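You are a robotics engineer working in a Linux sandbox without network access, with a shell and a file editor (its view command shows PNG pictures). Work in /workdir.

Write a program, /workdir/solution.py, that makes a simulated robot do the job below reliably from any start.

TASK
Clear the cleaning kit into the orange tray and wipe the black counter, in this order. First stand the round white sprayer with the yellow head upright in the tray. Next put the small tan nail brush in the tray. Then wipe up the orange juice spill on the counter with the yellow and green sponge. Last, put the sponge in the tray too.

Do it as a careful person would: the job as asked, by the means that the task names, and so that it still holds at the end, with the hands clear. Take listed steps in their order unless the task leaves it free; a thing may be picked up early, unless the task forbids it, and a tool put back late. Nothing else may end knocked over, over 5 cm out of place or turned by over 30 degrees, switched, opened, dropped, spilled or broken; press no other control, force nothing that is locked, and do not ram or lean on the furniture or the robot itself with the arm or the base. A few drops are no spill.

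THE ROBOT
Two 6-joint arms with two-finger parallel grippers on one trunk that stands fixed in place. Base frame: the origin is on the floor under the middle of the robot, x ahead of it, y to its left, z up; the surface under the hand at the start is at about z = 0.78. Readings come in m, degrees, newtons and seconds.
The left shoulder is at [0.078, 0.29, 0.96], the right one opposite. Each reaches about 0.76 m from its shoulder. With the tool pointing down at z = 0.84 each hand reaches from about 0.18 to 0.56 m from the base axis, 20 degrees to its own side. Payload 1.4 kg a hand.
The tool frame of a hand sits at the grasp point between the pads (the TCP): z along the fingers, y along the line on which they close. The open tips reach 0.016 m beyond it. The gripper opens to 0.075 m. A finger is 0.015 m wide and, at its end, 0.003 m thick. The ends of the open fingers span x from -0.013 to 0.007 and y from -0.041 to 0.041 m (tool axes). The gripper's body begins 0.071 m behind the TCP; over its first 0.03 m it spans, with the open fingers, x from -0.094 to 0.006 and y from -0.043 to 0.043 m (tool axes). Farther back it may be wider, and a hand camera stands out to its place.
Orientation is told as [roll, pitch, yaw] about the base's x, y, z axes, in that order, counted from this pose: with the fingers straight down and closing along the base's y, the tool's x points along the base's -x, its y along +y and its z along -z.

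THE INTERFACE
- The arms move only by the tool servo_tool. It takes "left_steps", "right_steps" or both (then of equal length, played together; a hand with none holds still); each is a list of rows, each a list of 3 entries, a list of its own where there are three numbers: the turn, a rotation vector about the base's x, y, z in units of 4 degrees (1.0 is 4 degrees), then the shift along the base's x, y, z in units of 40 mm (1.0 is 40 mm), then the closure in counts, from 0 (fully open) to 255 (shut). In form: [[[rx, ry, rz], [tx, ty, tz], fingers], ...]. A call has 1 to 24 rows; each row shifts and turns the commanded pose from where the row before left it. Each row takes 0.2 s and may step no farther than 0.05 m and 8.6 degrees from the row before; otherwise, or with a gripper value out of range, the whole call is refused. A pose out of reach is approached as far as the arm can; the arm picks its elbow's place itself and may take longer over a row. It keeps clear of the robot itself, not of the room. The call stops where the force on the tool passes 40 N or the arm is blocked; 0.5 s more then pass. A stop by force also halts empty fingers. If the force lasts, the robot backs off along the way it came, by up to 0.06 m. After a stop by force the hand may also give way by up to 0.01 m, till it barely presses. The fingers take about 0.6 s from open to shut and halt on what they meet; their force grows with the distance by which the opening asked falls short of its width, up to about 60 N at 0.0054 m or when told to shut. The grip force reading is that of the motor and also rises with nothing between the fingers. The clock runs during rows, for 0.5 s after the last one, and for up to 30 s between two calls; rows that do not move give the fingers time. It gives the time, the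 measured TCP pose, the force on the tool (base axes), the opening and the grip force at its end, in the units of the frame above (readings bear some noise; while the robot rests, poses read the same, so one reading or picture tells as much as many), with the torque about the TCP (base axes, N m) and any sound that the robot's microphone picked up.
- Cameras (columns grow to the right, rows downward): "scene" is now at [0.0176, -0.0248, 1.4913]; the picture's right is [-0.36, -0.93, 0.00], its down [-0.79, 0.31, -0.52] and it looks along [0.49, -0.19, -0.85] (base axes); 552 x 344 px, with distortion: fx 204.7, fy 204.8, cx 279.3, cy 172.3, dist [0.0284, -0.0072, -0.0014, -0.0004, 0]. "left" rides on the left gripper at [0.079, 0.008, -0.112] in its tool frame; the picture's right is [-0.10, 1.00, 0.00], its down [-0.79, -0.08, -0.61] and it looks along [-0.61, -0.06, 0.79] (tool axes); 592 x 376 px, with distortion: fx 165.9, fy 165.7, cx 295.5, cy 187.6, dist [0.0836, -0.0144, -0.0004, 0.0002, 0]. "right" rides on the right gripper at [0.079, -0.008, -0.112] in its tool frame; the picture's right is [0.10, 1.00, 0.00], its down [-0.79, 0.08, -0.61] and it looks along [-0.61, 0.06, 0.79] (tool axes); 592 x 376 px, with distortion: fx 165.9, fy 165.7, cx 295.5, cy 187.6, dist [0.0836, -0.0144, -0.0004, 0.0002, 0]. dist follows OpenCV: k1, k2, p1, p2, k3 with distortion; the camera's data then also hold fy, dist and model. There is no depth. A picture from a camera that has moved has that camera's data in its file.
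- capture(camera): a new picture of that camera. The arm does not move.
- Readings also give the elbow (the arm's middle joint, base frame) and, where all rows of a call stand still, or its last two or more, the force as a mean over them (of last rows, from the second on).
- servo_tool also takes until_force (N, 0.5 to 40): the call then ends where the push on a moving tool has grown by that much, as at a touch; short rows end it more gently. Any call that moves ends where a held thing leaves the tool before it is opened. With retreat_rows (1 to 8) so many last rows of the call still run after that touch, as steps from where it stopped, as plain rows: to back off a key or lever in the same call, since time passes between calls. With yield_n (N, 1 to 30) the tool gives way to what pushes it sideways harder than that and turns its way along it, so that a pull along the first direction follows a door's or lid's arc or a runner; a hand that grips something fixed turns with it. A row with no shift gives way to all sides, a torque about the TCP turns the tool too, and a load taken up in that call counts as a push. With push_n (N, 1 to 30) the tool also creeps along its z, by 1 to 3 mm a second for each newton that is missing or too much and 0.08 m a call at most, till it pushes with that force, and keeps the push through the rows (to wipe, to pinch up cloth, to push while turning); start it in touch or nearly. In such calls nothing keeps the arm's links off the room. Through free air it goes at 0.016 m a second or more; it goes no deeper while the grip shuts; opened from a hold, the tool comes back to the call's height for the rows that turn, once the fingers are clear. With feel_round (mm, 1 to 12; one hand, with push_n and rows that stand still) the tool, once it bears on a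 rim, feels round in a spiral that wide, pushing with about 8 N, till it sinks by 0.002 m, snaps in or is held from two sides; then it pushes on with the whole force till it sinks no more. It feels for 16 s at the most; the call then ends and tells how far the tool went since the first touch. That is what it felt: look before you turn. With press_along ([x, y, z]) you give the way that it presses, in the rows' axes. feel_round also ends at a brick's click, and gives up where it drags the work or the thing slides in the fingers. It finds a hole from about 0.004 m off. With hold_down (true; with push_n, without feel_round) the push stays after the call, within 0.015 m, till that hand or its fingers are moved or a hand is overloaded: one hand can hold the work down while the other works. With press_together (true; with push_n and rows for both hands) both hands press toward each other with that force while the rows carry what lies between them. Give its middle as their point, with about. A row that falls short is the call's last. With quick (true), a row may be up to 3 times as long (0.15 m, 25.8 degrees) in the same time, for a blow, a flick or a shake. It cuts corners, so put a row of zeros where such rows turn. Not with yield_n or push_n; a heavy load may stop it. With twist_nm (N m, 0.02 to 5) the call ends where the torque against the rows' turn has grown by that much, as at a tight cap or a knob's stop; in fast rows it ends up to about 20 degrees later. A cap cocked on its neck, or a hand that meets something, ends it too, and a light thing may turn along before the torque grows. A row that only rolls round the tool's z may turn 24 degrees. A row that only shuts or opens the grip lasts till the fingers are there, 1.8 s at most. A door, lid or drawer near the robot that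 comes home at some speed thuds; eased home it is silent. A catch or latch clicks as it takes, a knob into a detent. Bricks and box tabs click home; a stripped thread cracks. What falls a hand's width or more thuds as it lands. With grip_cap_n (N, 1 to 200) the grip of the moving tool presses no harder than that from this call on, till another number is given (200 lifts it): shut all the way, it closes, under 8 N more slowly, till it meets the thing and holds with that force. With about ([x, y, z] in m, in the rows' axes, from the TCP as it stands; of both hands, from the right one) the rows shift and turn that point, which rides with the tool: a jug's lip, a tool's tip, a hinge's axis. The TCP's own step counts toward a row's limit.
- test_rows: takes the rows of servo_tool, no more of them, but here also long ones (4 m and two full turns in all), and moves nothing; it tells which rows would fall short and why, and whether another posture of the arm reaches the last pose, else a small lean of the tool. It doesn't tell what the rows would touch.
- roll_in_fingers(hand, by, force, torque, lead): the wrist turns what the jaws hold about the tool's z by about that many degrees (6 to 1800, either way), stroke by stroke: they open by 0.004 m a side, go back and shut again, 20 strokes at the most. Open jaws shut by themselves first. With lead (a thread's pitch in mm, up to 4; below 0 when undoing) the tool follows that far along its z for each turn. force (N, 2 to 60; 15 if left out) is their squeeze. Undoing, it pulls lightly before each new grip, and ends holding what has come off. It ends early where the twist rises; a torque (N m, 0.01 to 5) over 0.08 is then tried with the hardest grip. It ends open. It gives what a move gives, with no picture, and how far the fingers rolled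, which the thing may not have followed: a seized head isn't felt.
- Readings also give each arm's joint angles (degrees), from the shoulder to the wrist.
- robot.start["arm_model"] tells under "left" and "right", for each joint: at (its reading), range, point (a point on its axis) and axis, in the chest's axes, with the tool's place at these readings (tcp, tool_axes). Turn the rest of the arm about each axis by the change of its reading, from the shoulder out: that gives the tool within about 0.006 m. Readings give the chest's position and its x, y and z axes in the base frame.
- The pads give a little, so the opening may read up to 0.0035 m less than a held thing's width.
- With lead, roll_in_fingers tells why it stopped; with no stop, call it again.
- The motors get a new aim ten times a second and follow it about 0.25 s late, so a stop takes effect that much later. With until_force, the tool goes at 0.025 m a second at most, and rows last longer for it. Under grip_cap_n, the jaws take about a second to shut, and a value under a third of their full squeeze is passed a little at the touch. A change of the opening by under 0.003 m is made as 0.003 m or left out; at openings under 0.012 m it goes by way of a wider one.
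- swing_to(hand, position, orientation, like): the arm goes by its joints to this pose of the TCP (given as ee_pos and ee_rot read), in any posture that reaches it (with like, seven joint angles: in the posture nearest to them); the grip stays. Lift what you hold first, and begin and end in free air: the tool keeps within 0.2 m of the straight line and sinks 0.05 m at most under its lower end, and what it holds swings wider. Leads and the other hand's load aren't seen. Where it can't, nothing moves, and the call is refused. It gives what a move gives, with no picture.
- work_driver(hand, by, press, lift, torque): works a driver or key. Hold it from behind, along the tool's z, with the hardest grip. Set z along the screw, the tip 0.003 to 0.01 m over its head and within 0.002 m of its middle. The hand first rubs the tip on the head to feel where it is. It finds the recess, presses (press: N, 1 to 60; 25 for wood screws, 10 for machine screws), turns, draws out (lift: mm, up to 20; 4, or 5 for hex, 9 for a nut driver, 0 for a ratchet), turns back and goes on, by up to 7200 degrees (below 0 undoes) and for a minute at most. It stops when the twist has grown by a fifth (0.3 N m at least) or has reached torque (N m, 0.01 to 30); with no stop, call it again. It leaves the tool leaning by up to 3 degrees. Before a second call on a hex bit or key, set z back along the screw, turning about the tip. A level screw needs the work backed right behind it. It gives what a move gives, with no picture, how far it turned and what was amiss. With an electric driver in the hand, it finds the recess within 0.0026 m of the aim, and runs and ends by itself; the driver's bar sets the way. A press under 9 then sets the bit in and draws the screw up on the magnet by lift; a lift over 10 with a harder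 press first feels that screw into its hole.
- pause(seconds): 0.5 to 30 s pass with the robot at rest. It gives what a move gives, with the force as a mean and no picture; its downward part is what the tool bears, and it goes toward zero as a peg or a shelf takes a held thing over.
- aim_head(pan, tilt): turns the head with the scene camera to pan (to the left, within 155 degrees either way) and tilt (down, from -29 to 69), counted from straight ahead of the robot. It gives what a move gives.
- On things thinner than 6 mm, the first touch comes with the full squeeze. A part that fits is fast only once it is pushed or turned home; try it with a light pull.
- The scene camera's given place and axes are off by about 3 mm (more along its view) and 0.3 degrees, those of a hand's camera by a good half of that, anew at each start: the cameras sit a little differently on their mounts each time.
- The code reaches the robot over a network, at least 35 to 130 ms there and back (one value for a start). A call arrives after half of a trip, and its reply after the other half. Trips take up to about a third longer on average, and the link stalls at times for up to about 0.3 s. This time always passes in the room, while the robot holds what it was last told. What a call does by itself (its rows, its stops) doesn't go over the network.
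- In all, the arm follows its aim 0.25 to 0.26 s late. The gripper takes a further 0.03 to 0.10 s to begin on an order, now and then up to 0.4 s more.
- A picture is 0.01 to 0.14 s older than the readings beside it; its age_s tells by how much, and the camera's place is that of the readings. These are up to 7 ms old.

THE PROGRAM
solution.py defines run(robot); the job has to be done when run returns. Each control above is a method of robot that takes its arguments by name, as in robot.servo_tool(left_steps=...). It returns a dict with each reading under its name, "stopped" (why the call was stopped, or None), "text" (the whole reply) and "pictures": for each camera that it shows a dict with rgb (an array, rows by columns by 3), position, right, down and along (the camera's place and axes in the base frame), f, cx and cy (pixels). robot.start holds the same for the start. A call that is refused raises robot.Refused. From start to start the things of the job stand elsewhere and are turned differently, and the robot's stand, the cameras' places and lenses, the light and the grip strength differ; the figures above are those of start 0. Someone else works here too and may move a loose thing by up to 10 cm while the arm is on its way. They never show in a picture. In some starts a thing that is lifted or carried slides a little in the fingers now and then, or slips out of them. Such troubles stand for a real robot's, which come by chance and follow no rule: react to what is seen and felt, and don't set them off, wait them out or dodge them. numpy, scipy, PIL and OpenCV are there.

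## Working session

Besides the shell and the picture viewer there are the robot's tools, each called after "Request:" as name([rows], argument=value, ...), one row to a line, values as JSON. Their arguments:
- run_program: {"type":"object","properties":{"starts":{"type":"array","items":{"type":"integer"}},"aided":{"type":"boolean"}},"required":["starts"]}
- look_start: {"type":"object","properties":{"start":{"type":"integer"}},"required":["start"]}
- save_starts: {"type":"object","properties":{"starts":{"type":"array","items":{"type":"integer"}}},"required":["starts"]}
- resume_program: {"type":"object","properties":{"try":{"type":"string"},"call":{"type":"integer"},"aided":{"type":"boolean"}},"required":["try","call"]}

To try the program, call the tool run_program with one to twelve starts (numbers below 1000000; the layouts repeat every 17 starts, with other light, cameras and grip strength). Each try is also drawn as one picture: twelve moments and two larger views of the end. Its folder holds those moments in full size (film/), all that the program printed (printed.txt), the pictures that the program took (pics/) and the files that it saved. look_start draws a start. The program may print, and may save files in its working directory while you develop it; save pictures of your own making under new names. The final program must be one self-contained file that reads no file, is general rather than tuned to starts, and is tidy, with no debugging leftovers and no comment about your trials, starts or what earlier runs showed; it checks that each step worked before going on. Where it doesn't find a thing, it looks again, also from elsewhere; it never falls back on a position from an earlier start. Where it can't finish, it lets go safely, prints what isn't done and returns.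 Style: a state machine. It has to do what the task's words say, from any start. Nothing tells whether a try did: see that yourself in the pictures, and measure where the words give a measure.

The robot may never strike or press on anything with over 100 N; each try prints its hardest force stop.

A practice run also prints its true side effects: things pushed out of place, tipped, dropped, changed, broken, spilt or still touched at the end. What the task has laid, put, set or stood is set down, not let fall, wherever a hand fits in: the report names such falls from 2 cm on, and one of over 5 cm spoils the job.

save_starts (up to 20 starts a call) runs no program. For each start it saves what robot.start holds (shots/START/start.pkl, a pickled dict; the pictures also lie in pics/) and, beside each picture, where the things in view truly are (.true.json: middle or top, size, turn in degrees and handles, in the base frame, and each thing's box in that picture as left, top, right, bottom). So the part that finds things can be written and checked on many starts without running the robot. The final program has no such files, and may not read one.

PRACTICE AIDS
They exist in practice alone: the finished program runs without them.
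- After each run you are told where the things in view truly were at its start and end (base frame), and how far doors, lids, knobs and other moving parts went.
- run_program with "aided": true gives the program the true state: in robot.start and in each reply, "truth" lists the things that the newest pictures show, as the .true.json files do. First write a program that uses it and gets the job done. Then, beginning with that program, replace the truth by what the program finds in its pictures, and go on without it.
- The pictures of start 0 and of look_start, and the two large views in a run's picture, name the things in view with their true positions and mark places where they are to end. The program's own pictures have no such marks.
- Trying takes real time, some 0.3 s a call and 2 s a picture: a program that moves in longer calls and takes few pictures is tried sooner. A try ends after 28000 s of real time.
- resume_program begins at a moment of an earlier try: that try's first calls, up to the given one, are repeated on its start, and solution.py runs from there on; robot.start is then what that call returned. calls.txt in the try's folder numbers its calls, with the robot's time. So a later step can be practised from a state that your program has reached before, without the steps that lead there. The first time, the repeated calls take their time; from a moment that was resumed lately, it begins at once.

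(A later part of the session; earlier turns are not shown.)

```bash
cd /workdir && cat src/30_vision.py
```

```text
# ---------------------------------------------------------------- vision

class View:
    """A picture and its camera. For a hand camera, hand is the tool's pose in the camera's frame."""

    # Hue range, saturation range and least chroma (of 255).
    COLOURS = {"orange": (3, 17, 0.30, 1.0, 18), "tan": (18, 38, 0.28, 0.85, 14),
               "green": (90, 165, 0.12, 1.0, 6), "yellow": (39, 66, 0.38, 1.0, 10)}

    def __init__(self, picture, hand=None, opening=None):
        axes = np.array([picture["right"], picture["down"], picture["along"]], float).T
        self.pose = shift(picture["position"])
        self.pose[:3, :3] = Rotation.from_matrix(axes).as_matrix()
        self.focal = picture["f"]
        self.matrix = np.array([[picture["f"], 0, picture["cx"]],
                                [0, picture.get("fy", picture["f"]), picture["cy"]], [0, 0, 1.0]])
        self.lens = np.array(picture.get("dist", np.zeros(5)), float)
        self.image = white_balanced(developed(np.asarray(picture["rgb"], np.float32)))
        self.hue, self.saturation, value = cv2.split(cv2.cvtColor(self.image / 255, cv2.COLOR_RGB2HSV))
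        self.value = value * 255
        hidden = np.ones(self.value.shape, bool)
        hidden[1:-1, 1:-1] = False
        if hand is not None:
            hidden |= self.silhouette(self.pose @ hand, Gripper.solids(opening))
        self.hidden = grown(hidden, 4)

    def past(self, tray):
        """The view of what lies on the counter: there the tray's rim hides things, too."""
        view, rim = copy.copy(self), grown(self.silhouette(tray, Tray.parts["orange"][:1]), 10)
        blur = 2 if np.linalg.norm(place_of(tray - self.pose)) > 0.5 else 4
        view.hidden = self.hidden | grown(rim & self.mask("orange"), blur)
        return view

    def project(self, points):
        """Pixels of base-frame points."""
        local = apply(inverse(self.pose), points)
        x, y = np.moveaxis(local[..., :2] / np.maximum(local[..., 2:], 1e-3), -1, 0)
        k1, k2, p1, p2, k3 = self.lens
        r = np.minimum(x * x + y * y, 4.5)
        gain = 1 + r * (k1 + r * (k2 + r * k3))
        flat = np.stack([x * gain + 2 * p1 * x * y + p2 * (r + 2 * x * x),
                         y * gain + 2 * p2 * x * y + p1 * (r + 2 * y * y)], -1)
        return np.clip(flat * np.diag(self.matrix)[:2] + self.matrix[:2, 2], -3000, 3000)

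    def rays(self, pixels):
        """Directions of pixels in the camera's own axes."""
        if len(pixels) == 0:
            return np.zeros((0, 3))
        flat = cv2.undistortPointsIter(np.asarray(pixels, float).reshape(-1, 1, 2), self.matrix,
                                       self.lens, None, None, (3, 30, 1e-6))[:, 0]
        return unit(np.c_[flat, np.ones(len(flat))])

    def on_level(self, pixels, height):
        """Where the pixels' rays come down to that height."""
        rays = self.rays(pixels) @ self.pose[:3, :3].T
        eye = place_of(self.pose)
        return eye + rays * ((height - eye[2]) / np.minimum(rays[:, 2], -0.02))[:, None]

    def looks_down_on(self, pose):
        """Whether a thing is seen steeply enough to tell where it is."""
        x, y, z = place_of(self.pose - pose)
        return np.hypot(x, y) < 1.2 * z

    def silhouette(self, pose, solids):
        mask = np.zeros(self.value.shape, np.uint8)
        for solid in solids:
            points = apply(pose, solid)
            points = points[apply(inverse(self.pose), points)[:, 2] > 0.005]
            if len(points) > 2:
                hull = cv2.convexHull(self.project(points).astype(np.float32))
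                cv2.fillConvexPoly(mask, np.round(hull * 8).astype(np.int32), 1, shift=3)
        return mask > 0

    def mask(self, colour):
        if colour == "sponge":
            return closed(self.mask("green") | self.mask("yellow"))
        if colour == "rough":
            smooth = cv2.GaussianBlur(self.value, (0, 0), 1.5) + 1e-3
            return cv2.GaussianBlur(np.abs(self.value / smooth - 1), (0, 0), 1.5) > 0.028
        if colour == "white":
            return (self.saturation < 0.25) & (self.value > 62)
        hue0, hue1, least, most, chroma = self.COLOURS[colour]
        mask = ((self.hue >= hue0) & (self.hue <= hue1) & (self.saturation >= least)
                & (self.saturation <= most) & (self.value * self.saturation >= chroma))
        return closed(mask) if colour == "green" else mask

    def outline(self, blob):
        """Rays along the part of a blob's edge that is in plain view, to a fraction of a pixel."""
        contours = cv2.findContours(blob.astype(np.uint8), cv2.RETR_EXTERNAL, cv2.CHAIN_APPROX_NONE)[0]
        edge = gaussian_filter1d(max(contours, key=len)[:, 0].astype(float), 1.5, axis=0, mode="wrap")
        along = unit(np.roll(edge, -1, 0) - np.roll(edge, 1, 0))
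        outward = np.c_[-along[:, 1], along[:, 0]]
        samples = edge[:, None] + outward[:, None] * np.arange(-3, 3.6, 0.5)[:, None]
        colour = np.stack([map_coordinates(self.image[..., k], samples[..., ::-1].transpose(2, 0, 1),
                                           order=1, mode="nearest") for k in range(3)], -1)
        contrast = colour[:, :1] - colour[:, -1:]
        strength = (contrast ** 2).sum(-1)
        inside = np.clip(((colour - colour[:, -1:]) * contrast).sum(-1) / (strength + 1e-6), 0, 1)
        column, row = np.round(edge).astype(int).T
        keep = ~self.hidden[row, column] & (strength[:, 0] > 100)
        pixels = (edge + outward * (inside.sum(1, keepdims=True) / 2 - 3.25))[keep]
        return self.rays(pixels[::1 + len(pixels) // 250])

    def gaps(self, pose, solids, rays):
        """By how many pixels each ray passes outside the solids, when they are at that pose."""
        to_camera = inverse(self.pose) @ pose
        gaps = []
        for solid in solids:
            seen = unit(apply(to_camera, solid))
            axis = unit(seen.sum(0))
            across = unit(np.cross(axis, Y))
            flat = seen @ np.c_[across, np.cross(axis, across)] / np.maximum(seen @ axis, 0.05)[:, None]
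            hull = seen[cv2.convexHull(flat.astype(np.float32), returnPoints=False)[:, 0]]
            gaps.append((rays @ unit(np.cross(np.roll(hull, -1, 0), hull)).T).max(1))
        return np.min(gaps, 0) * self.focal


def developed(image):
    """The image with less grain; a very dark one is also brightened."""
    level = max(np.percentile(image.max(-1), 80), 1.0)
    if level > 58:
        return cv2.GaussianBlur(image, (0, 0), 0.7)
    return (100 * (cv2.GaussianBlur(image, (0, 0), 1.2) / level) ** 0.75).astype(np.float32)


def white_balanced(image):
    """The image with its colour cast taken out, so that what is nearly grey in it comes out grey."""
    pixels = image[::4, ::4].reshape(-1, 3)
    pixels = pixels[(pixels.min(1) > 35) & (pixels.max(1) < 240)]
    tints, cast = pixels / pixels.mean(1, keepdims=True), np.ones(3, np.float32)
    for play in (0.2, 0.1, 0.06):
        grey = tints[np.abs(tints - cast).max(1) < play]
        if len(grey) > 100:
            cast = np.median(grey, 0)
    return image / cast


def grown(mask, radius):
    disc = cv2.getStructuringElement(cv2.MORPH_ELLIPSE, (2 * radius + 1, 2 * radius + 1))
    return cv2.dilate(mask.astype(np.uint8), disc) > 0


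def closed(mask):
    return cv2.morphologyEx(mask.astype(np.uint8), cv2.MORPH_CLOSE, np.ones((3, 3))) > 0


def blobs(mask, least=15):
    """The mask's connected patches, largest first."""
    mask = cv2.morphologyEx(mask.astype(np.uint8), cv2.MORPH_OPEN, np.ones((3, 3)))
    _, labels, stats, _ = cv2.connectedComponentsWithStats(mask)
    order = 1 + np.argsort(-stats[1:, cv2.CC_STAT_AREA])
    return [labels == k for k in order if stats[k, cv2.CC_STAT_AREA] >= least]


def specks(mask, most=15):
    """The mask's patches of no more than a few pixels."""
    _, labels, stats, _ = cv2.connectedComponentsWithStats(mask.astype(np.uint8))
    return mask & (stats[labels, cv2.CC_STAT_AREA] <= most)


def hull_of(blob):
    hull = cv2.convexHull(pixels_of(blob).astype(np.int32))
    return cv2.fillConvexPoly(np.zeros(blob.shape, np.uint8), hull, 1) > 0


def pixels_of(mask):
    return np.argwhere(mask)[:, ::-1]


def footprint(view, blob, height):
    """Middle, length, width and yaw of the smallest rectangle round a blob at that height."""
    points = view.on_level(pixels_of(blob & grown(~blob, 1)), height)[:, :2]
    middle, sides, yaw = cv2.minAreaRect(points.astype(np.float32))
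    return np.array(middle), max(sides), min(sides), yaw + (90 if sides[1] > sides[0] else 0)


def refine(view, shape, pose, edges, spread, scales=(6, 2.5, 1.0), pivot=None):
    """Fit a pose to outline rays (by colour); spread holds the play along and about the axes.

    The axes are the base's, through the thing's origin, unless a pivot's pose gives others.
    Returns the pose and the share of the rays that lie on its outline.
    """
    free = np.flatnonzero(spread)
    pivot = shift(place_of(pose)) if pivot is None else pivot
    local = inverse(pivot) @ pose

    def posed(x):
        change = np.zeros(6)
        change[free] = x
        return pivot @ shift(change[:3]) @ turn(change[3:]) @ local

    def residuals(x):
        trial = posed(x)
        return np.concatenate([view.gaps(trial, shape.parts[c], rays) for c, rays in edges.items()])

    x, gaps = robust_fit(residuals, np.asarray(spread)[free], scales)
    return posed(x), np.mean(np.abs(gaps) < 1.3)


def filled(view, shape, pose, colour):
    """How much of a thing's visible silhouette has its colour, and how much of it is visible."""
    region = view.silhouette(pose, shape.parts[colour])
    visible = region & ~view.hidden
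    return view.mask(colour)[visible].sum() / max(visible.sum(), 1), visible.sum() / max(region.sum(), 1)


def shows(view, shape, pose, least=0.7):
    """Whether a thing's colours are seen where it would be at that pose."""
    return all(filled(view, shape, pose, colour)[0] > least for colour in shape.parts)


def find_tray(view, last=None):
    """The tray's pose; given its last pose, most of it may be hidden."""
    patches = blobs(view.mask("orange"), 100)[:3]
    rays = np.vstack([np.zeros((0, 3))] + [view.outline(blob) for blob in patches])
    if len(rays) < 40:
        return None
    middle, _, _, yaw = footprint(view, patches[0], COUNTER + Tray.rim)
    guesses = ([] if last is None else [last]) + [upright(*middle, COUNTER, yaw + extra) for extra in (0, 90)]
    best, best_share = None, 0.55 if last is None else 0.25
    for guess in guesses:
        pose, _ = refine(view, Tray, guess, {"orange": rays}, (0.05, 0.05, 0, 0, 0, 20))
        share = outline_found(view, Tray, pose, "orange", rays)
        if share > best_share:
            best, best_share = pose, share + 0.03
    return best


def find_either_way(view, shape, tray, last=None):
    """A thing's shape as it lies, tumbled or not, and its pose; None if it is not seen."""
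    flat = find_thing(view, shape, tray, last)
    if shape is Sprayer or (flat is not None and in_tray(flat, tray)):
        return None if flat is None else (shape, flat)
    match = 0.0 if flat is None else layers_match(view.past(tray), shape, flat) + 0.05
    best, best_match = ((shape, flat), match) if match > 0.6 else (None, 0.6)
    for way in TUMBLED[shape]:
        pose = find_thing(view, way, tray, last) if best_match < 0.9 else None
        if pose is None:
            continue
        # A flat block with one side in the shade looks much like a tumbled one.
        doubt = 0.2 if best and best[0] is shape and not differ(flat, pose, 0.03, 360) else 0.0
        match = layers_match(view, way, pose)
        if match - doubt > best_match:
            best, best_match = (way, pose), match
    return best


def layers_match(view, shape, pose, rigour=0.2):
    """The share of a block's silhouette in which its top's colour is there or not as it should be.

    Where the other layer should show its colour and does not, that counts less by rigour.
    """
    (top_colour, top), (other_colour, other) = shape.layers.items()
    seen = [view.silhouette(pose, [solid]) & ~view.hidden for solid in (top, other)]
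    whole = seen[0] | seen[1]
    eye, outward = place_of(inverse(pose) @ view.pose), top.mean(0) - other.mean(0)
    top_seen = seen[0] if (eye - top.mean(0)) @ outward > 0 else seen[0] & ~seen[1]
    if not whole.any():
        return 0.0
    coloured = view.mask(top_colour)
    worth = 1 - rigour * ~(top_seen | coloured | view.mask(other_colour))
    if top_colour == "tan" and coloured[whole].any():
        # Through the bristles the wood looks paler and rough; the juice is of a deeper colour.
        tones = view.saturation[whole & coloured]
        coloured &= (view.saturation > 0.84 * np.percentile(tones, 80)) | ~view.mask("rough")
        worth *= 1 - 3 * max(np.median(tones) - 0.5, 0)
    return np.mean(((coloured == top_seen) * worth)[whole])


def find_thing(view, shape, tray, last=None):
    """The pose of a thing of the kit. Given its last pose, it is sought near that, height included."""
    play = 0.0 if last is None else 0.008
    if shape is Sprayer:
        return find_sprayer(view, play, last)
    if shape.tumbled:
        return find_tumbled(view, shape, *((np.eye(4), 0.88) if last is None else (last, 0.05)))
    if last is None or in_tray(last, tray):
        pose = find_block(view, BrushTop if shape is Brush else SpongeTop, tray, 0.15, play)
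        if pose is not None and in_tray(pose, tray):
            return pose
    return find_block(view.past(tray), shape, *((np.eye(4), 0.88) if last is None else (last, 0.15)), play)


def find_block(view, shape, near, reach, height_play):
    """The pose of the brush or the sponge lying flat within reach of another pose."""
    (colour, _), = shape.parts.items()
    best, best_score = None, 0.62
    for blob in block_patches(view, colour, view.mask(colour)):
        middle, length, _, yaw = footprint(view, blob, COUNTER + shape.size[2] - 0.006)
        rays = view.outline(blob)
        if not 0.04 < length < 0.26 or len(rays) < 20:
            continue
        if np.linalg.norm(middle - near[:2, 3]) > reach:
            continue
        if shape is Sponge and not is_sponge_coloured(view, blob):
            continue
        for guess in block_guesses(view, shape, blob, middle, length, yaw):
            for play in (height_play, 0.0):
                pose, share = refine(view, shape, guess, {colour: rays}, (0.03, 0.03, play, 0, 0, 30))
                if -0.007 < pose[2, 3] - COUNTER < 0.014:
                    break
            fill, visible = filled(view, shape, pose, colour)
            score = outline_found(view, shape, pose, colour, rays) * fill + 0.05 * share
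            if visible > 0.3 and score > best_score:
                best, best_score = pose, score
            if score > 0.92:
                break
    return best


def find_tumbled(view, shape, near, reach):
    """The pose of a block on its side or on its back; the bristles may hide part of the brush's wood."""
    (colour, _), = shape.parts.items()
    best, best_score = None, 0.0
    for blob in map(hull_of, block_patches(view, colour, closed(view.mask(colour)))):
        middle, length, _, yaw = footprint(view, blob, COUNTER + shape.size[2] / 2)
        rays = view.outline(blob)
        if not 0.04 < length < 0.26 or len(rays) < 20 or np.linalg.norm(middle - near[:2, 3]) > reach:
            continue
        for extra in range(0, 360, 45):
            pose, _ = refine(view, shape, upright(*middle, COUNTER, yaw + extra), {colour: rays},
                             (0.03, 0.03, 0, 0, 0, 30))
            region = view.silhouette(pose, shape.parts[colour]) & ~view.hidden
            overlap = (region & blob).sum() / ((region | blob) & ~view.hidden).sum()
            fit = overlap * (1 + outline_found(view, shape, pose, colour, rays)) / 2
            score = fit * layers_match(view, shape, pose, 1.0) if fit > 0.58 else 0.0
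            if score > best_score:
                best, best_score = pose, score
    return best


def sponge_lies_flat(view, spot):
    """Whether the sponge is seen to lie level near that spot, rather than tilted or lifted."""
    for shape in (SpongeTop, Sponge):
        (colour, solids), = shape.parts.items()
        for blob in blobs(view.mask(colour) & grown(view.silhouette(spot, solids), 30), 500)[:1]:
            rays = view.outline(blob)
            if len(rays) > 40:
                spread = 0.02, 0.02, 0.008, 0, 0, 20
                pose, share = refine(view, shape, spot, {colour: rays}, spread, (20, 6, 1.0))
                if share > 0.6 and pose[2, 3] < spot[2, 3] + 0.014:
                    return True
    return False


def block_patches(view, colour, mask):
    """The patches of a mask that may be a block."""
    patches = blobs(mask, 30)[:6]
    if colour == "tan":
        patches += [part for blob in patches[:3] for part in blobs(paler_part(view, blob), 30)[:1]]
    return patches


def paler_part(view, blob):
    """Where the brush and the juice run into each other, the brush is the paler and brighter one."""
    core = blob & ~grown(~blob, 2)
    if not core.any():
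        return core
    level, _ = cv2.threshold((255 * view.saturation[core]).astype(np.uint8), 0, 1, cv2.THRESH_OTSU)
    pale = blob & (255 * view.saturation <= level)
    pale = cv2.morphologyEx(pale.astype(np.uint8), cv2.MORPH_OPEN, np.ones((5, 5))) > 0
    if not pale.any() or not (core & ~pale).any():
        return pale
    return pale & (np.percentile(view.value[pale], 70) > 1.2 * np.median(view.value[core & ~pale]))


def block_guesses(view, shape, blob, middle, length, yaw):
    """Poses to start a fit from: the blob's own, then its ends, as it may run into a neighbour."""
    for extra in (0, 90, 45, -45):
        yield upright(*middle, COUNTER, yaw + extra)
    if length > 1.2 * shape.size[0]:
        for end, extra in itertools.product((-1, 1), (0, 90, 45, -45)):
            spare = length - (shape.size[0] if extra == 0 else 0.055)
            yield upright(*middle, COUNTER, yaw) @ upright(end * spare / 2, 0, 0, extra)


def outline_found(view, shape, pose, colour, rays):
    """The share of a thing's expected outline along which an edge was seen."""
    region = view.silhouette(pose, shape.parts[colour])
    expected = pixels_of(region & grown(~region, 1) & ~view.hidden)
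    rays = rays[np.abs(view.gaps(pose, shape.parts[colour], rays)) < 1.2 + len(expected) / 400]
    if len(expected) < 10 or len(rays) < 10:
        return 0.0
    nearest = np.arccos(np.clip(view.rays(expected) @ rays.T, -1, 1).max(1)) * view.focal
    return np.mean(nearest < 2.5)


def is_sponge_coloured(view, blob):
    """Green alone may be soap, yellow alone the sprayer; the sponge's green is the darker one."""
    green, yellow = (blob & view.mask("green")).sum(), (blob & view.mask("yellow")).sum()
    return green > 0.03 * blob.sum() and (yellow > 0.02 * blob.sum()
                                          or np.median(view.saturation[blob]) < 0.6)


def sprayer_heads(view):
    """The patches that may be the sprayer's head: yellow, and in part purer than the sponge."""
    pure = view.saturation > 0.72
    return [blob for blob in blobs(view.mask("yellow"), 15)[:5] if pure[blob].mean() > 0.2]


def find_sprayer(view, height_play=0.0, last=None):
    """The pose of the sprayer standing upright; given its last pose, turned about like that."""
    best, best_score = None, 0.6
    tilt_play = 250 * height_play
    for blob in sprayer_heads(view):
        middle, _, _, yaw = footprint(view, blob, COUNTER + 0.176)
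        edges = {"yellow": view.outline(blob)}
        if len(edges["yellow"]) < 12:
            continue
        yaws = yaw + np.array([0, 180, 90, -90]) if last is None else [yaw_of(last)]
        guesses = [upright(*middle, COUNTER, guess) @ shift([-0.008, 0, 0]) for guess in yaws]
        for guess in ([] if last is None else [last]) + guesses:
            pose, _ = refine(view, Sprayer, guess, edges, (0.03, 0.03, 0, 0, 0, 40), (4, 1.5))
            pose, score = fit_sprayer(view, pose, edges, (0.02, 0.02, height_play, tilt_play, tilt_play, 20))
            if score > best_score:
                best, best_score = pose, score
            if score > 0.88:
                return best
    return best


def fit_sprayer(view, pose, edges, spread):
    """Refine the sprayer's pose with the outline of its body as well; returns it with a score."""
    body = blobs(view.mask("white") & grown(view.silhouette(pose, Sprayer.parts["white"]), 9), 60)
    if not body:
        return pose, 0.0
    pose, _ = refine(view, Sprayer, pose, dict(edges, white=view.outline(body[0])), spread, (3, 1.0))
    on_head = np.mean(np.abs(view.gaps(pose, Sprayer.parts["yellow"], edges["yellow"])) < 1.5)
    fills = [filled(view, Sprayer, pose, colour)[0] for colour in Sprayer.parts]
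    return pose, (on_head + sum(fills)) / 3 if min(fills) > 0.45 else 0.0


def find_held(view, shape, tool, held):
    """A held thing's pose in the tool's frame, given how it was held before; None if unclear."""
    edges = {}
    for colour, solids in shape.parts.items():
        expected = view.silhouette(tool @ held, solids) & ~view.hidden
        patches = blobs(view.mask(colour) & grown(expected, 45), 100)
        if not patches:
            return None
        edges[colour] = view.outline(max(patches, key=lambda blob: (blob & expected).sum()))
    if min(map(len, edges.values())) < 20:
        return None
    best, best_share = None, 0.4
    for scales in ((2.5, 1.5), (12, 4, 1.5)):   # for a thing that has stayed, and for one that has slid
        pose, _ = refine(view, shape, tool @ held, edges, (0.005, 0.001, 0.005, 1, 10, 1), scales, tool)
        share = np.mean([outline_found(view, shape, pose, colour, rays) for colour, rays in edges.items()])
        if share > best_share and shows(view, shape, pose, 0.6):
            best, best_share = inverse(tool) @ pose, share
    return best


def covered(view, things):
    """The pixels that show the things."""
    mask = np.zeros(view.value.shape, bool)
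    for shape, pose in things.items():
        for solids in shape.parts.values():
            mask |= view.silhouette(pose, solids)
    return grown(mask, 2)


class Spill:
    """The juice: the largest flat tan patch with bare counter round it."""

    def __init__(self, view, patch):
        self.juice = self.outset = view.on_level(pixels_of(patch), COUNTER)
        self.brightness = np.median(view.value[patch])

    @classmethod
    def find(cls, view, things):
        known = covered(view, things)
        for patch in blobs(view.mask("tan") & ~known, 60):
            middle, length, width, _ = footprint(view, patch, COUNTER)
            border = grown(patch, 5) & ~grown(patch, 2) & ~known
            bare = np.mean(view.value[border] < 0.6 * np.median(view.value[patch]))
            if bare > 0.75 and 0.04 < width and length < 0.25 and np.linalg.norm(middle) < 0.8:
                return cls(view, patch)
        return None

    def look_again(self, view, things, clutter, for_drops=False):
        """Note the juice that is left; the film that a wipe leaves is much darker.

        A single drop is hardly larger than a pixel, and so it looks dimmer and paler.
        """
        def nearby(mask, reach):
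            points = view.on_level(pixels_of(mask & ~covered(view, things)), COUNTER)
            away = np.linalg.norm(points[:, None] - self.outset[::2], axis=-1).min(-1)
            return points[(away < reach) & (clutter.distance(points) > 0.005)]

        puddles = nearby(view.mask("tan") & (view.value > 0.55 * self.brightness), 0.05)
        self.juice = puddles if len(puddles) > 2 else puddles[:0]
        if for_drops:
            drops = specks(view.value > 0.43 * self.brightness) & (view.hue < 45) & (view.saturation > 0.1)
            self.juice = np.vstack([self.juice, nearby(drops, 0.02)])


class Clutter:
    """The other things on the counter: a map of the distance from all that is not dark."""

    CORNER, CELL, CELLS, HEIGHT = np.array([0.1, -0.8]), 0.005, (180, 320), 0.04

    def __init__(self, view, things, spill):
        cells = np.moveaxis(np.indices(self.CELLS), 0, -1) * self.CELL + self.CORNER
        pixels = view.project(np.insert(cells, 2, COUNTER, -1))
        juice = np.zeros(view.value.shape, bool)
        juice[tuple(np.round(view.project(spill.outset)).astype(int).T[::-1])] = True
        bright = (view.value > 0.6 * spill.brightness) & ~covered(view, things) & ~grown(juice, 3)
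        busy = np.any([np.zeros_like(bright), *blobs(bright, 30)], 0)
        taken = map_coordinates(busy, np.moveaxis(pixels[..., ::-1], -1, 0), order=0, cval=1)
        self.gaps = (distance_transform_edt(~taken) - distance_transform_edt(taken)) * self.CELL

    def distance(self, points):
        cells = np.moveaxis((points[..., :2] - self.CORNER) / self.CELL, -1, 0)
        beside = map_coordinates(self.gaps, cells, order=1, mode="nearest")
        return np.maximum(beside, points[..., 2] - COUNTER - self.HEIGHT)
```

```bash
cd /workdir && cat dev/t87.py; cat dev/lg.py; cat dev/build.py; cat dev/ed.py
```

```text
from lg import *
import core
log=load('045_108004'); ims=[];L=[]
T=[s for e in log[:70] for n,s in e[1].get('states',[])][-1]['things']['Tray']
for i,near in ((71,(.34,.2)),(94,(.307,.219)),(97,(.307,.219)),(123,(.436,.371)),(126,(.436,.371)),(178,(.433,.385)),(68,(.34,.2)),(91,(.307,.219)),(120,(.436,.371))):
    V=view(log,i); shape=BrushOnSide; colour='tan'; res=[]
    for blob in map(hull_of,block_patches(V,colour,closed(V.mask(colour)))):
        middle,length,_,yaw=footprint(V,blob,COUNTER+.018); rays=V.outline(blob)
        if np.linalg.norm(middle-near)>.04 or len(rays)<20: continue
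        for extra in (0,180):
            pose,_=refine(V,shape,upright(*middle,COUNTER,yaw+extra),{colour:rays},(.03,.03,0,0,0,30))
            region=V.silhouette(pose,shape.parts[colour])&~V.hidden
            overlap=(region&blob).sum()/((region|blob)&~V.hidden).sum(); fit=overlap*(1+outline_found(V,shape,pose,colour,rays))/2
            br=V.silhouette(pose,[shape.layers['white']])&~region&~V.hidden
            print(i,'y%.0f'%yaw_of(pose),place_of(pose)[:2],'fit %.2f lm1 %.2f lm %.2f'%(fit,layers_match(V,shape,pose,1.),layers_match(V,shape,pose)),'bristle px',br.sum(),'white %.2f rough %.2f val %.0f'%(V.mask('white')[br].mean(),V.mask('rough')[br].mean(),np.mean(V.value[br])))
            s=2.5 if log[i][1]['camera']!='scene' else 6
            class B: parts={'a':list(shape.layers.values())}
            im=draw(pic(log,i,s),V,B,pose,s); c=V.project(np.array([[*near,.8]]))[0]
            ims.append(cv2.getRectSubPix(im,(230,260),tuple(map(float,c*s)))); L.append('%d y%.0f'%(i,yaw_of(pose)))
        break
    f=find_thing(V,Brush,T,None if log[i][1]['camera']=='scene' else upright(*near,COUNTER,0)); print('   flat',f is not None and (place_of(f),layers_match(V.past(T),Brush,f)))
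sheet(ims,6,L)
import sys,glob,time; sys.path.insert(0,'/workdir/dev')
from core import *
import pickle
np.set_printoptions(precision=4,suppress=True,linewidth=190)
def load(n):
    if isinstance(n,str) and "_" in n: return pickle.load(open(f"/workdir/runs/{n.replace(chr(95),chr(95)+chr(115)+chr(116)+chr(97)+chr(114)+chr(116))}/log.pkl","rb"))
    d=glob.glob('/workdir/runs/%03d_*'%int(n))[0]; return pickle.load(open(d+'/log.pkl','rb'))
def view(log,i):
    name,kw,r=log[i]; c=kw['camera']; pic=r['pictures'][c]
    if c=='scene': return View(pic)
    V=View(pic,inverse(kw['cam'])@kw['hand'],kw['opening']); V.pose=kw['cam']; V.hand=kw['hand']; return V
def pic(log,i,scale=1.,gamma=.7,crop=None):
    name,kw,r=log[i]; im=r['pictures'][kw['camera']]['rgb'][:,:,::-1]
    im=(255*np.clip(im/210.,0,1)**gamma).astype(np.uint8)
    im=cv2.resize(im,None,fx=scale,fy=scale,interpolation=cv2.INTER_CUBIC)
    return im
def draw(im,V,shape,pose,scale=1.,col=(0,255,0)):
    if pose is None: return im
    for solids in shape.parts.values():
        for s in solids:
            h=cv2.convexHull(((V.project(apply(pose,s))+.5)*scale-.5).astype(np.float32))
            cv2.polylines(im,[np.round(h*8).astype(np.int32)],True,col,1,cv2.LINE_AA,3)
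    return im
def sheet(ims,cols=2,labels=None,name='a'):
    H=max(i.shape[0] for i in ims); W=max(i.shape[1] for i in ims); out=np.zeros((H*-(-len(ims)//cols),W*cols,3),np.uint8)
    for k,im in enumerate(ims):
        y,x=k//cols*H,k%cols*W; out[y:y+im.shape[0],x:x+im.shape[1]]=im
        if labels is not None: cv2.putText(out,str(labels[k]),(x+4,y+16),0,.55,(0,255,255),2)
    cv2.imwrite(f'/workdir/viz/{name}.png',out)
def top(log,i,c=(.42,.22),half=.14,px=.0008,gain=150.,gamma=.7,V=None):
    V=V or view(log,i); name,kw,r=log[i]; im=r['pictures'][kw['camera']]['rgb'][:,:,::-1]
    a=np.arange(half,-half,-px); Yy,Xx=np.meshgrid(a+c[1],a+c[0]); P=np.stack([Xx,Yy,Xx*0+COUNTER],-1)
    u=V.project(P.reshape(-1,3)).reshape(*Xx.shape,2).astype(np.float32)
    o=cv2.remap(im,u[...,0],u[...,1],cv2.INTER_CUBIC); o=(255*np.clip(o/gain,0,1)**gamma).astype(np.uint8)
    for x in np.arange(-1,1,.05):
        for y in np.arange(-1,1,.05):
            cv2.circle(o,(int(round((c[1]+half-y)/px)),int(round((c[0]+half-x)/px))),1,(0,255,0) if round(x*20)%2 or round(y*20)%2 else (0,0,255),-1)
    return o
if __name__=='__main__':
    log=load(sys.argv[1]); ids=[int(a) for a in sys.argv[2:]]
    sheet([pic(log,i) for i in ids],2 if len(ids)<7 else 3,ids)
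def scatter(x,y,c,step,size=440):
    im=np.full((size,size,3),255,np.uint8); x=np.asarray(x); y=np.asarray(y)
    lo=np.array([x.min(),y.min()])-step/2; s=(size-40)/(max(np.ptp(x),np.ptp(y))+step)
    px=lambda a,b:(int(35+(a-lo[0])*s),int(size-20-(b-lo[1])*s))
    for v in np.arange(-2,2,step):
        if lo[0]<v<lo[0]+size/s: cv2.line(im,px(v,lo[1]),px(v,lo[1]+size/s),(220,)*3); cv2.putText(im,'%.2f'%v,(px(v,0)[0]-12,size-5),0,.33,(0,0,0))
        if lo[1]<v<lo[1]+size/s: cv2.line(im,px(lo[0],v),px(lo[0]+size/s,v),(220,)*3); cv2.putText(im,'%.2f'%v,(1,px(0,v)[1]+3),0,.33,(0,0,0))
    col=cv2.applyColorMap((255*(c-c.min())/(np.ptp(c)+1e-9)).astype(np.uint8)[:,None],cv2.COLORMAP_JET)[:,0]
    for a,b,k in zip(x,y,col): cv2.circle(im,px(a,b),2,k.tolist(),-1)
    cv2.putText(im,'c %.2f..%.2f'%(c.min(),c.max()),(300,14),0,.4,(0,0,0))
    return im
import glob, sys
src=''.join(open(f).read() for f in sorted(glob.glob('/workdir/src/[0-9]*.py')))
open('/workdir/dev/core.py','w').write(src)
mode=sys.argv[1] if len(sys.argv)>1 else 'dev'
if mode=='final': open('/workdir/solution.py','w').write(src)
elif mode!='core': open('/workdir/solution.py','w').write(src+open('/workdir/dev/wrap.py').read()+(open(sys.argv[2]).read() if len(sys.argv)>2 else ''))
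def sub(p,*pairs):
    p='/workdir/'+p; s=open(p).read()
    for a,b in zip(pairs[::2],pairs[1::2]):
        assert s.count(a)==1,(p,a,s.count(a))
        s=s.replace(a,b)
    open(p,'w').write(s)
```

```bash
cd /workdir && cat src/40_arm.py
```

```text
# ---------------------------------------------------------------- arms

STAND = (-0.3, -0.5, 0.0), (0.162, 0.5, 0.86)   # a box round the robot's own stand


class Arm:
    """One arm. Poses are the hand's true ones: the readings corrected by calibrate()."""

    SHOULDER, UPPER, FORE, KINK, WRIST = 0.02, 0.264, 0.25224, 13.76, 0.074
    TOOL = shift([0.044, 0, 0.1663])
    # Joint ranges; the elbow's ends short of being stretched.
    LOW = np.array([-148.0, -88, 26, -88, 2, -118])
    HIGH = np.array([173.0, 118, 175, 88, 178, 118])
    # By how much friction makes each joint trail its command.
    LAG = np.array([0.17, 0.6, 0.3, 0.24, 0.25, 0.25])
    WRIST_MOTOR = apply(about(Y, -90), lathe((0.04, -0.03), (0.04, 0.03), (0.04, 0.092))[::2])

    def __init__(self, robot, side):
        self.robot, self.side = robot, side
        self.sign = 1 if side == "right" else -1
        self.base = shift(np.add(robot.start["chest position"], [0.06, -0.3 * self.sign, 0]))
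        self.joint_error, self.base_error = np.zeros(6), np.zeros(3)
        self.lead, self.closure = np.zeros(6), 0
        self.load = self.held = None
        self.calibrated = False
        self.take_readings(robot.start)
        self.mount = inverse(self.read_pose) @ View(robot.start["pictures"][side]).pose

    def take_readings(self, reply):
        self.read_pose = shift(reply[self.side + "_ee_pos"])
        rotation = Rotation.from_euler("xyz", reply[self.side + "_ee_rot"], degrees=True)
        self.read_pose[:3, :3] = rotation.as_matrix() * [-1, 1, -1]
        self.opening = reply[self.side + "_opening"]
        self.grip_force = reply[self.side + "_grip_force"]

    def holds(self):
        return self.opening > 0.008 and self.grip_force > 2.0

    # Kinematics of the ideal arm.

    def frames(self, joints):
        """Poses of the shoulder, the elbow, the forearm's end, the wrist's middle and the tool."""
        q = np.moveaxis(joints, -1, 0)
        chain = [self.base @ about(Z, self.sign * q[0]) @ shift(X * self.SHOULDER)]
        for angle, length in ((q[1], self.UPPER), (q[2] - self.KINK, self.FORE),
                              (q[3] + self.KINK, self.WRIST)):
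            chain.append(chain[-1] @ about(Y, angle) @ shift(Z * length))
        hand = about(X, self.sign * (q[4] - 90)) @ about(Z, self.sign * q[5]) @ self.TOOL
        return chain + [chain[-1] @ hand]

    def solve(self, tool):
        """Joints for a tool pose; a pose out of reach gives joints out of range."""
        local = inverse(self.base) @ tool @ inverse(self.TOOL)
        azimuth = np.degrees(np.arctan2(local[..., 1, 3], local[..., 0, 3]))
        local = about(Z, -azimuth) @ local
        pitch = np.arctan2(local[..., 0, 2], local[..., 2, 2]) % (2 * np.pi)
        out = local[..., 0, 3] - self.WRIST * np.sin(pitch) - self.SHOULDER
        up = local[..., 2, 3] - self.WRIST * np.cos(pitch)
        bend = np.arccos(np.clip((out ** 2 + up ** 2 - self.UPPER ** 2 - self.FORE ** 2)
                                 / (2 * self.UPPER * self.FORE), -1, 1))
        upper = np.arctan2(out, up) - np.arctan2(self.FORE * np.sin(bend),
                                                 self.UPPER + self.FORE * np.cos(bend))
        pitch, upper, bend = np.degrees([pitch, upper, bend])
        hand = about(Y, -pitch) @ local
        swing = np.degrees(np.arctan2(-hand[..., 1, 2], hand[..., 2, 2]))
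        spin = np.degrees(np.arctan2(-hand[..., 0, 1], hand[..., 0, 0]))
        return np.stack([self.sign * azimuth, upper, bend + self.KINK, pitch - upper - bend - self.KINK,
                         90 + self.sign * swing, self.sign * spin], -1)

    # Kinematics of the real arm.

    def joints_for(self, tool):
        return self.solve(shift(-self.base_error) @ tool)

    def pose_for(self, joints):
        return shift(self.base_error) @ self.frames(joints)[-1]

    def joint_range(self):
        return self.LOW + np.maximum(self.joint_error, 0), self.HIGH + np.minimum(self.joint_error, 0)

    def margin(self, tool):
        """The least room that any joint has left at a tool pose; below zero it is out of reach."""
        joints, (low, high) = self.joints_for(tool), self.joint_range()
        return np.minimum(joints - low, high - joints).min(-1)

    def strain(self, tool):
        """By how much the elbow is too straight at a tool pose to guide the hand precisely."""
        return np.maximum(54 - self.joints_for(tool)[..., 2] + self.joint_error[2], 0)

    def clears_body(self, tool):
        """Whether, going by the readings, the hand and the forearm keep clear of the robot's body."""
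        shoulder, _, forearm, _, hand = self.frames(self.joints_for(tool) - self.joint_error)
        points = apply(hand, np.vstack([Gripper.fingers(Gripper.widest), Gripper.body(Gripper.widest)]))
        from_shoulder = np.linalg.norm(points - place_of(shoulder)[..., None, :], axis=-1)
        hand_clear = np.all((from_shoulder > 0.066) & (box_distance(points, *STAND) > 0.012), -1)
        return hand_clear & ((forearm[..., 0, 3] > 0.21) | (forearm[..., 2, 3] > 1.0))

    def nearest(self, tool, spare=3.0):
        """The joints within range that come nearest to a tool pose."""
        low, high = self.joint_range()
        return np.clip(self.joints_for(tool), low + spare, high - spare)

    def bearing(self, point):
        offset = point - place_of(self.base)
        return np.degrees(np.arctan2(offset[..., 1], offset[..., 0]))

    @property
    def pose(self):
        return self.pose_for(self.solve(self.read_pose) + self.joint_error)

    def skin(self, tool, opening):
        """Points on the hand and the wrist."""
        wrist = shift(self.base_error) @ self.frames(self.joints_for(tool))[-2]
        return np.concatenate([apply(tool, np.vstack([Gripper.fingers(opening), Gripper.body(opening)])),
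                               apply(wrist, self.WRIST_MOTOR)], -2)

    def spine(self, tool):
        """Points along the middle of the arm and the hand."""
        chain = [place_of(frame) + self.base_error for frame in self.frames(self.joints_for(tool))]
        return np.stack([first + share * (last - first) for first, last in zip(chain, chain[1:])
                         for share in np.linspace(0.2, 1, 5)], -2)

    # Sight.

    def look(self):
        """A view from the hand's camera, with the camera where it truly is."""
        picture = self.robot.capture(camera=self.side)["pictures"][self.side]
        view = View(picture, inverse(self.mount), self.opening)
        self.read_pose = view.pose @ inverse(self.mount)
        view.pose = self.pose @ self.mount
        return view

    def calibrate(self, sightings, tray):
        """Fit the arm's errors to sightings of the tray, each (view, pose as read, outline rays).

        Returns whether the fit explains what was seen.
        """
        read = np.stack([sighting[1] for sighting in sightings])
        joints = self.solve(read)

        def errors(x):
            """The readings are off mainly in orientation, so the base makes up for the place."""
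            return x[:6], x[6:] + place_of(read - self.frames(joints + x[:6])[-1]).mean(0)

        def residuals(x):
            self.joint_error, self.base_error = errors(x)
            gaps = []
            for tool, (view, _, rays) in zip(self.pose_for(joints + x[:6]), sightings):
                view.pose = tool @ self.mount
                gaps.append(view.gaps(tray, Tray.parts["orange"], rays[::3]))
            return np.concatenate(gaps)

        robust_fit(residuals, (0.6, 0.6, 0.6, 3, 3, 3, 0.008, 0.008, 0.005), (25, 10, 4, 1.5))
        self.calibrated = np.mean([outline_found(view, Tray, tray, "orange", rays)
                                   for view, _, rays in sightings]) > 0.7
        if not self.calibrated:
            self.joint_error, self.base_error = np.zeros(6), np.zeros(3)
        return self.calibrated

    # Motion.

    def play(self, rows, **options):
        reply = self.robot.servo_tool(**{self.side + "_steps": rows}, **options)
        self.take_readings(reply)
        if reply["stopped"]:
            self.lead = np.zeros(6)
        return reply["stopped"]

    def play_through(self, aims, **options):
        """Go through joint readings; returns why it stopped, if so, and the readings left.

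        Each joint's command leads it by its lag. The rows count from where the hand is,
        so they also make up for what it missed before.
        """
        joints, leads = np.vstack([self.solve(self.read_pose), aims]), [self.lead]
        for aim, step in zip(aims, np.diff(joints, axis=0)):
            gain = np.interp(aim[2], (32, 48), (0, 7))   # a straight elbow's lag is erratic
            leads.append(np.clip(leads[-1] + gain * step, -self.LAG, self.LAG))
        commands, self.lead = self.frames(joints + leads)[-1], leads[-1]
        rows, aim_of_row = [], []
        for k, (rotvec, offset) in enumerate(map(difference, commands, commands[1:])):
            count = 1 + int(max(np.linalg.norm(rotvec) / 8.0, np.linalg.norm(offset) / 0.045))
            rows += [[(rotvec / count / 4).tolist(), (offset / count / 0.04).tolist(), self.closure]] * count
            aim_of_row += [k] * count
        for first in range(0, len(rows), 24):
            stopped = self.play(rows[first:first + 24], **options)
            if stopped:
                row = re.search(r"row (\d+)", stopped)
                return stopped, aims[aim_of_row[first:][:int(row[1]) if row else 1][-1]:]
        return None, []

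    def follow(self, path, **options):
        """Lead the hand along the poses, one a row; returns why it stopped early, if it did.

        A soft thing that gives in the fingers can be reported as lost; then the hand goes on.
        """
        aims = self.joints_for(np.asarray(path)) - self.joint_error
        for _ in range(6):
            stopped, aims = self.play_through(aims, **options)
            if not (stopped and "left the tool" in stopped and self.holds()):
                break
        return stopped

    def move(self, goal, step=0.012, **options):
        return self.follow(between(self.pose, goal, step, 4.0), **options)

    def settle(self, goal):
        """Close the gap that the soft joints leave, above all in the way that the fingers close."""
        for _ in range(3):
            rotvec, offset = difference(np.eye(4), inverse(goal) @ self.pose)
            if np.all(np.abs(offset) < (0.004, 0.002, 0.003)) and np.linalg.norm(rotvec) < 2:
                break
            stopped = self.move(goal)
            if stopped:
                return stopped
        if differ(self.pose, goal, 0.015, 10):
            raise Setback(f"the {self.side} hand does not get where it should")
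        return None

    def creep(self, start, goal):
        """Go along a straight way in short steps and get back onto it after each."""
        for station in [start, *between(start, goal, 0.009)]:
            stopped = self.settle(station)
            if stopped:
                return stopped
        return None

    def set_fingers(self, opening, rows=4, **options):
        self.closure = int(np.clip(round(255 * (1 - opening / Gripper.widest)), 0, 255))
        return self.play([[[0, 0, 0], [0, 0, 0], self.closure]] * rows, **options)
```

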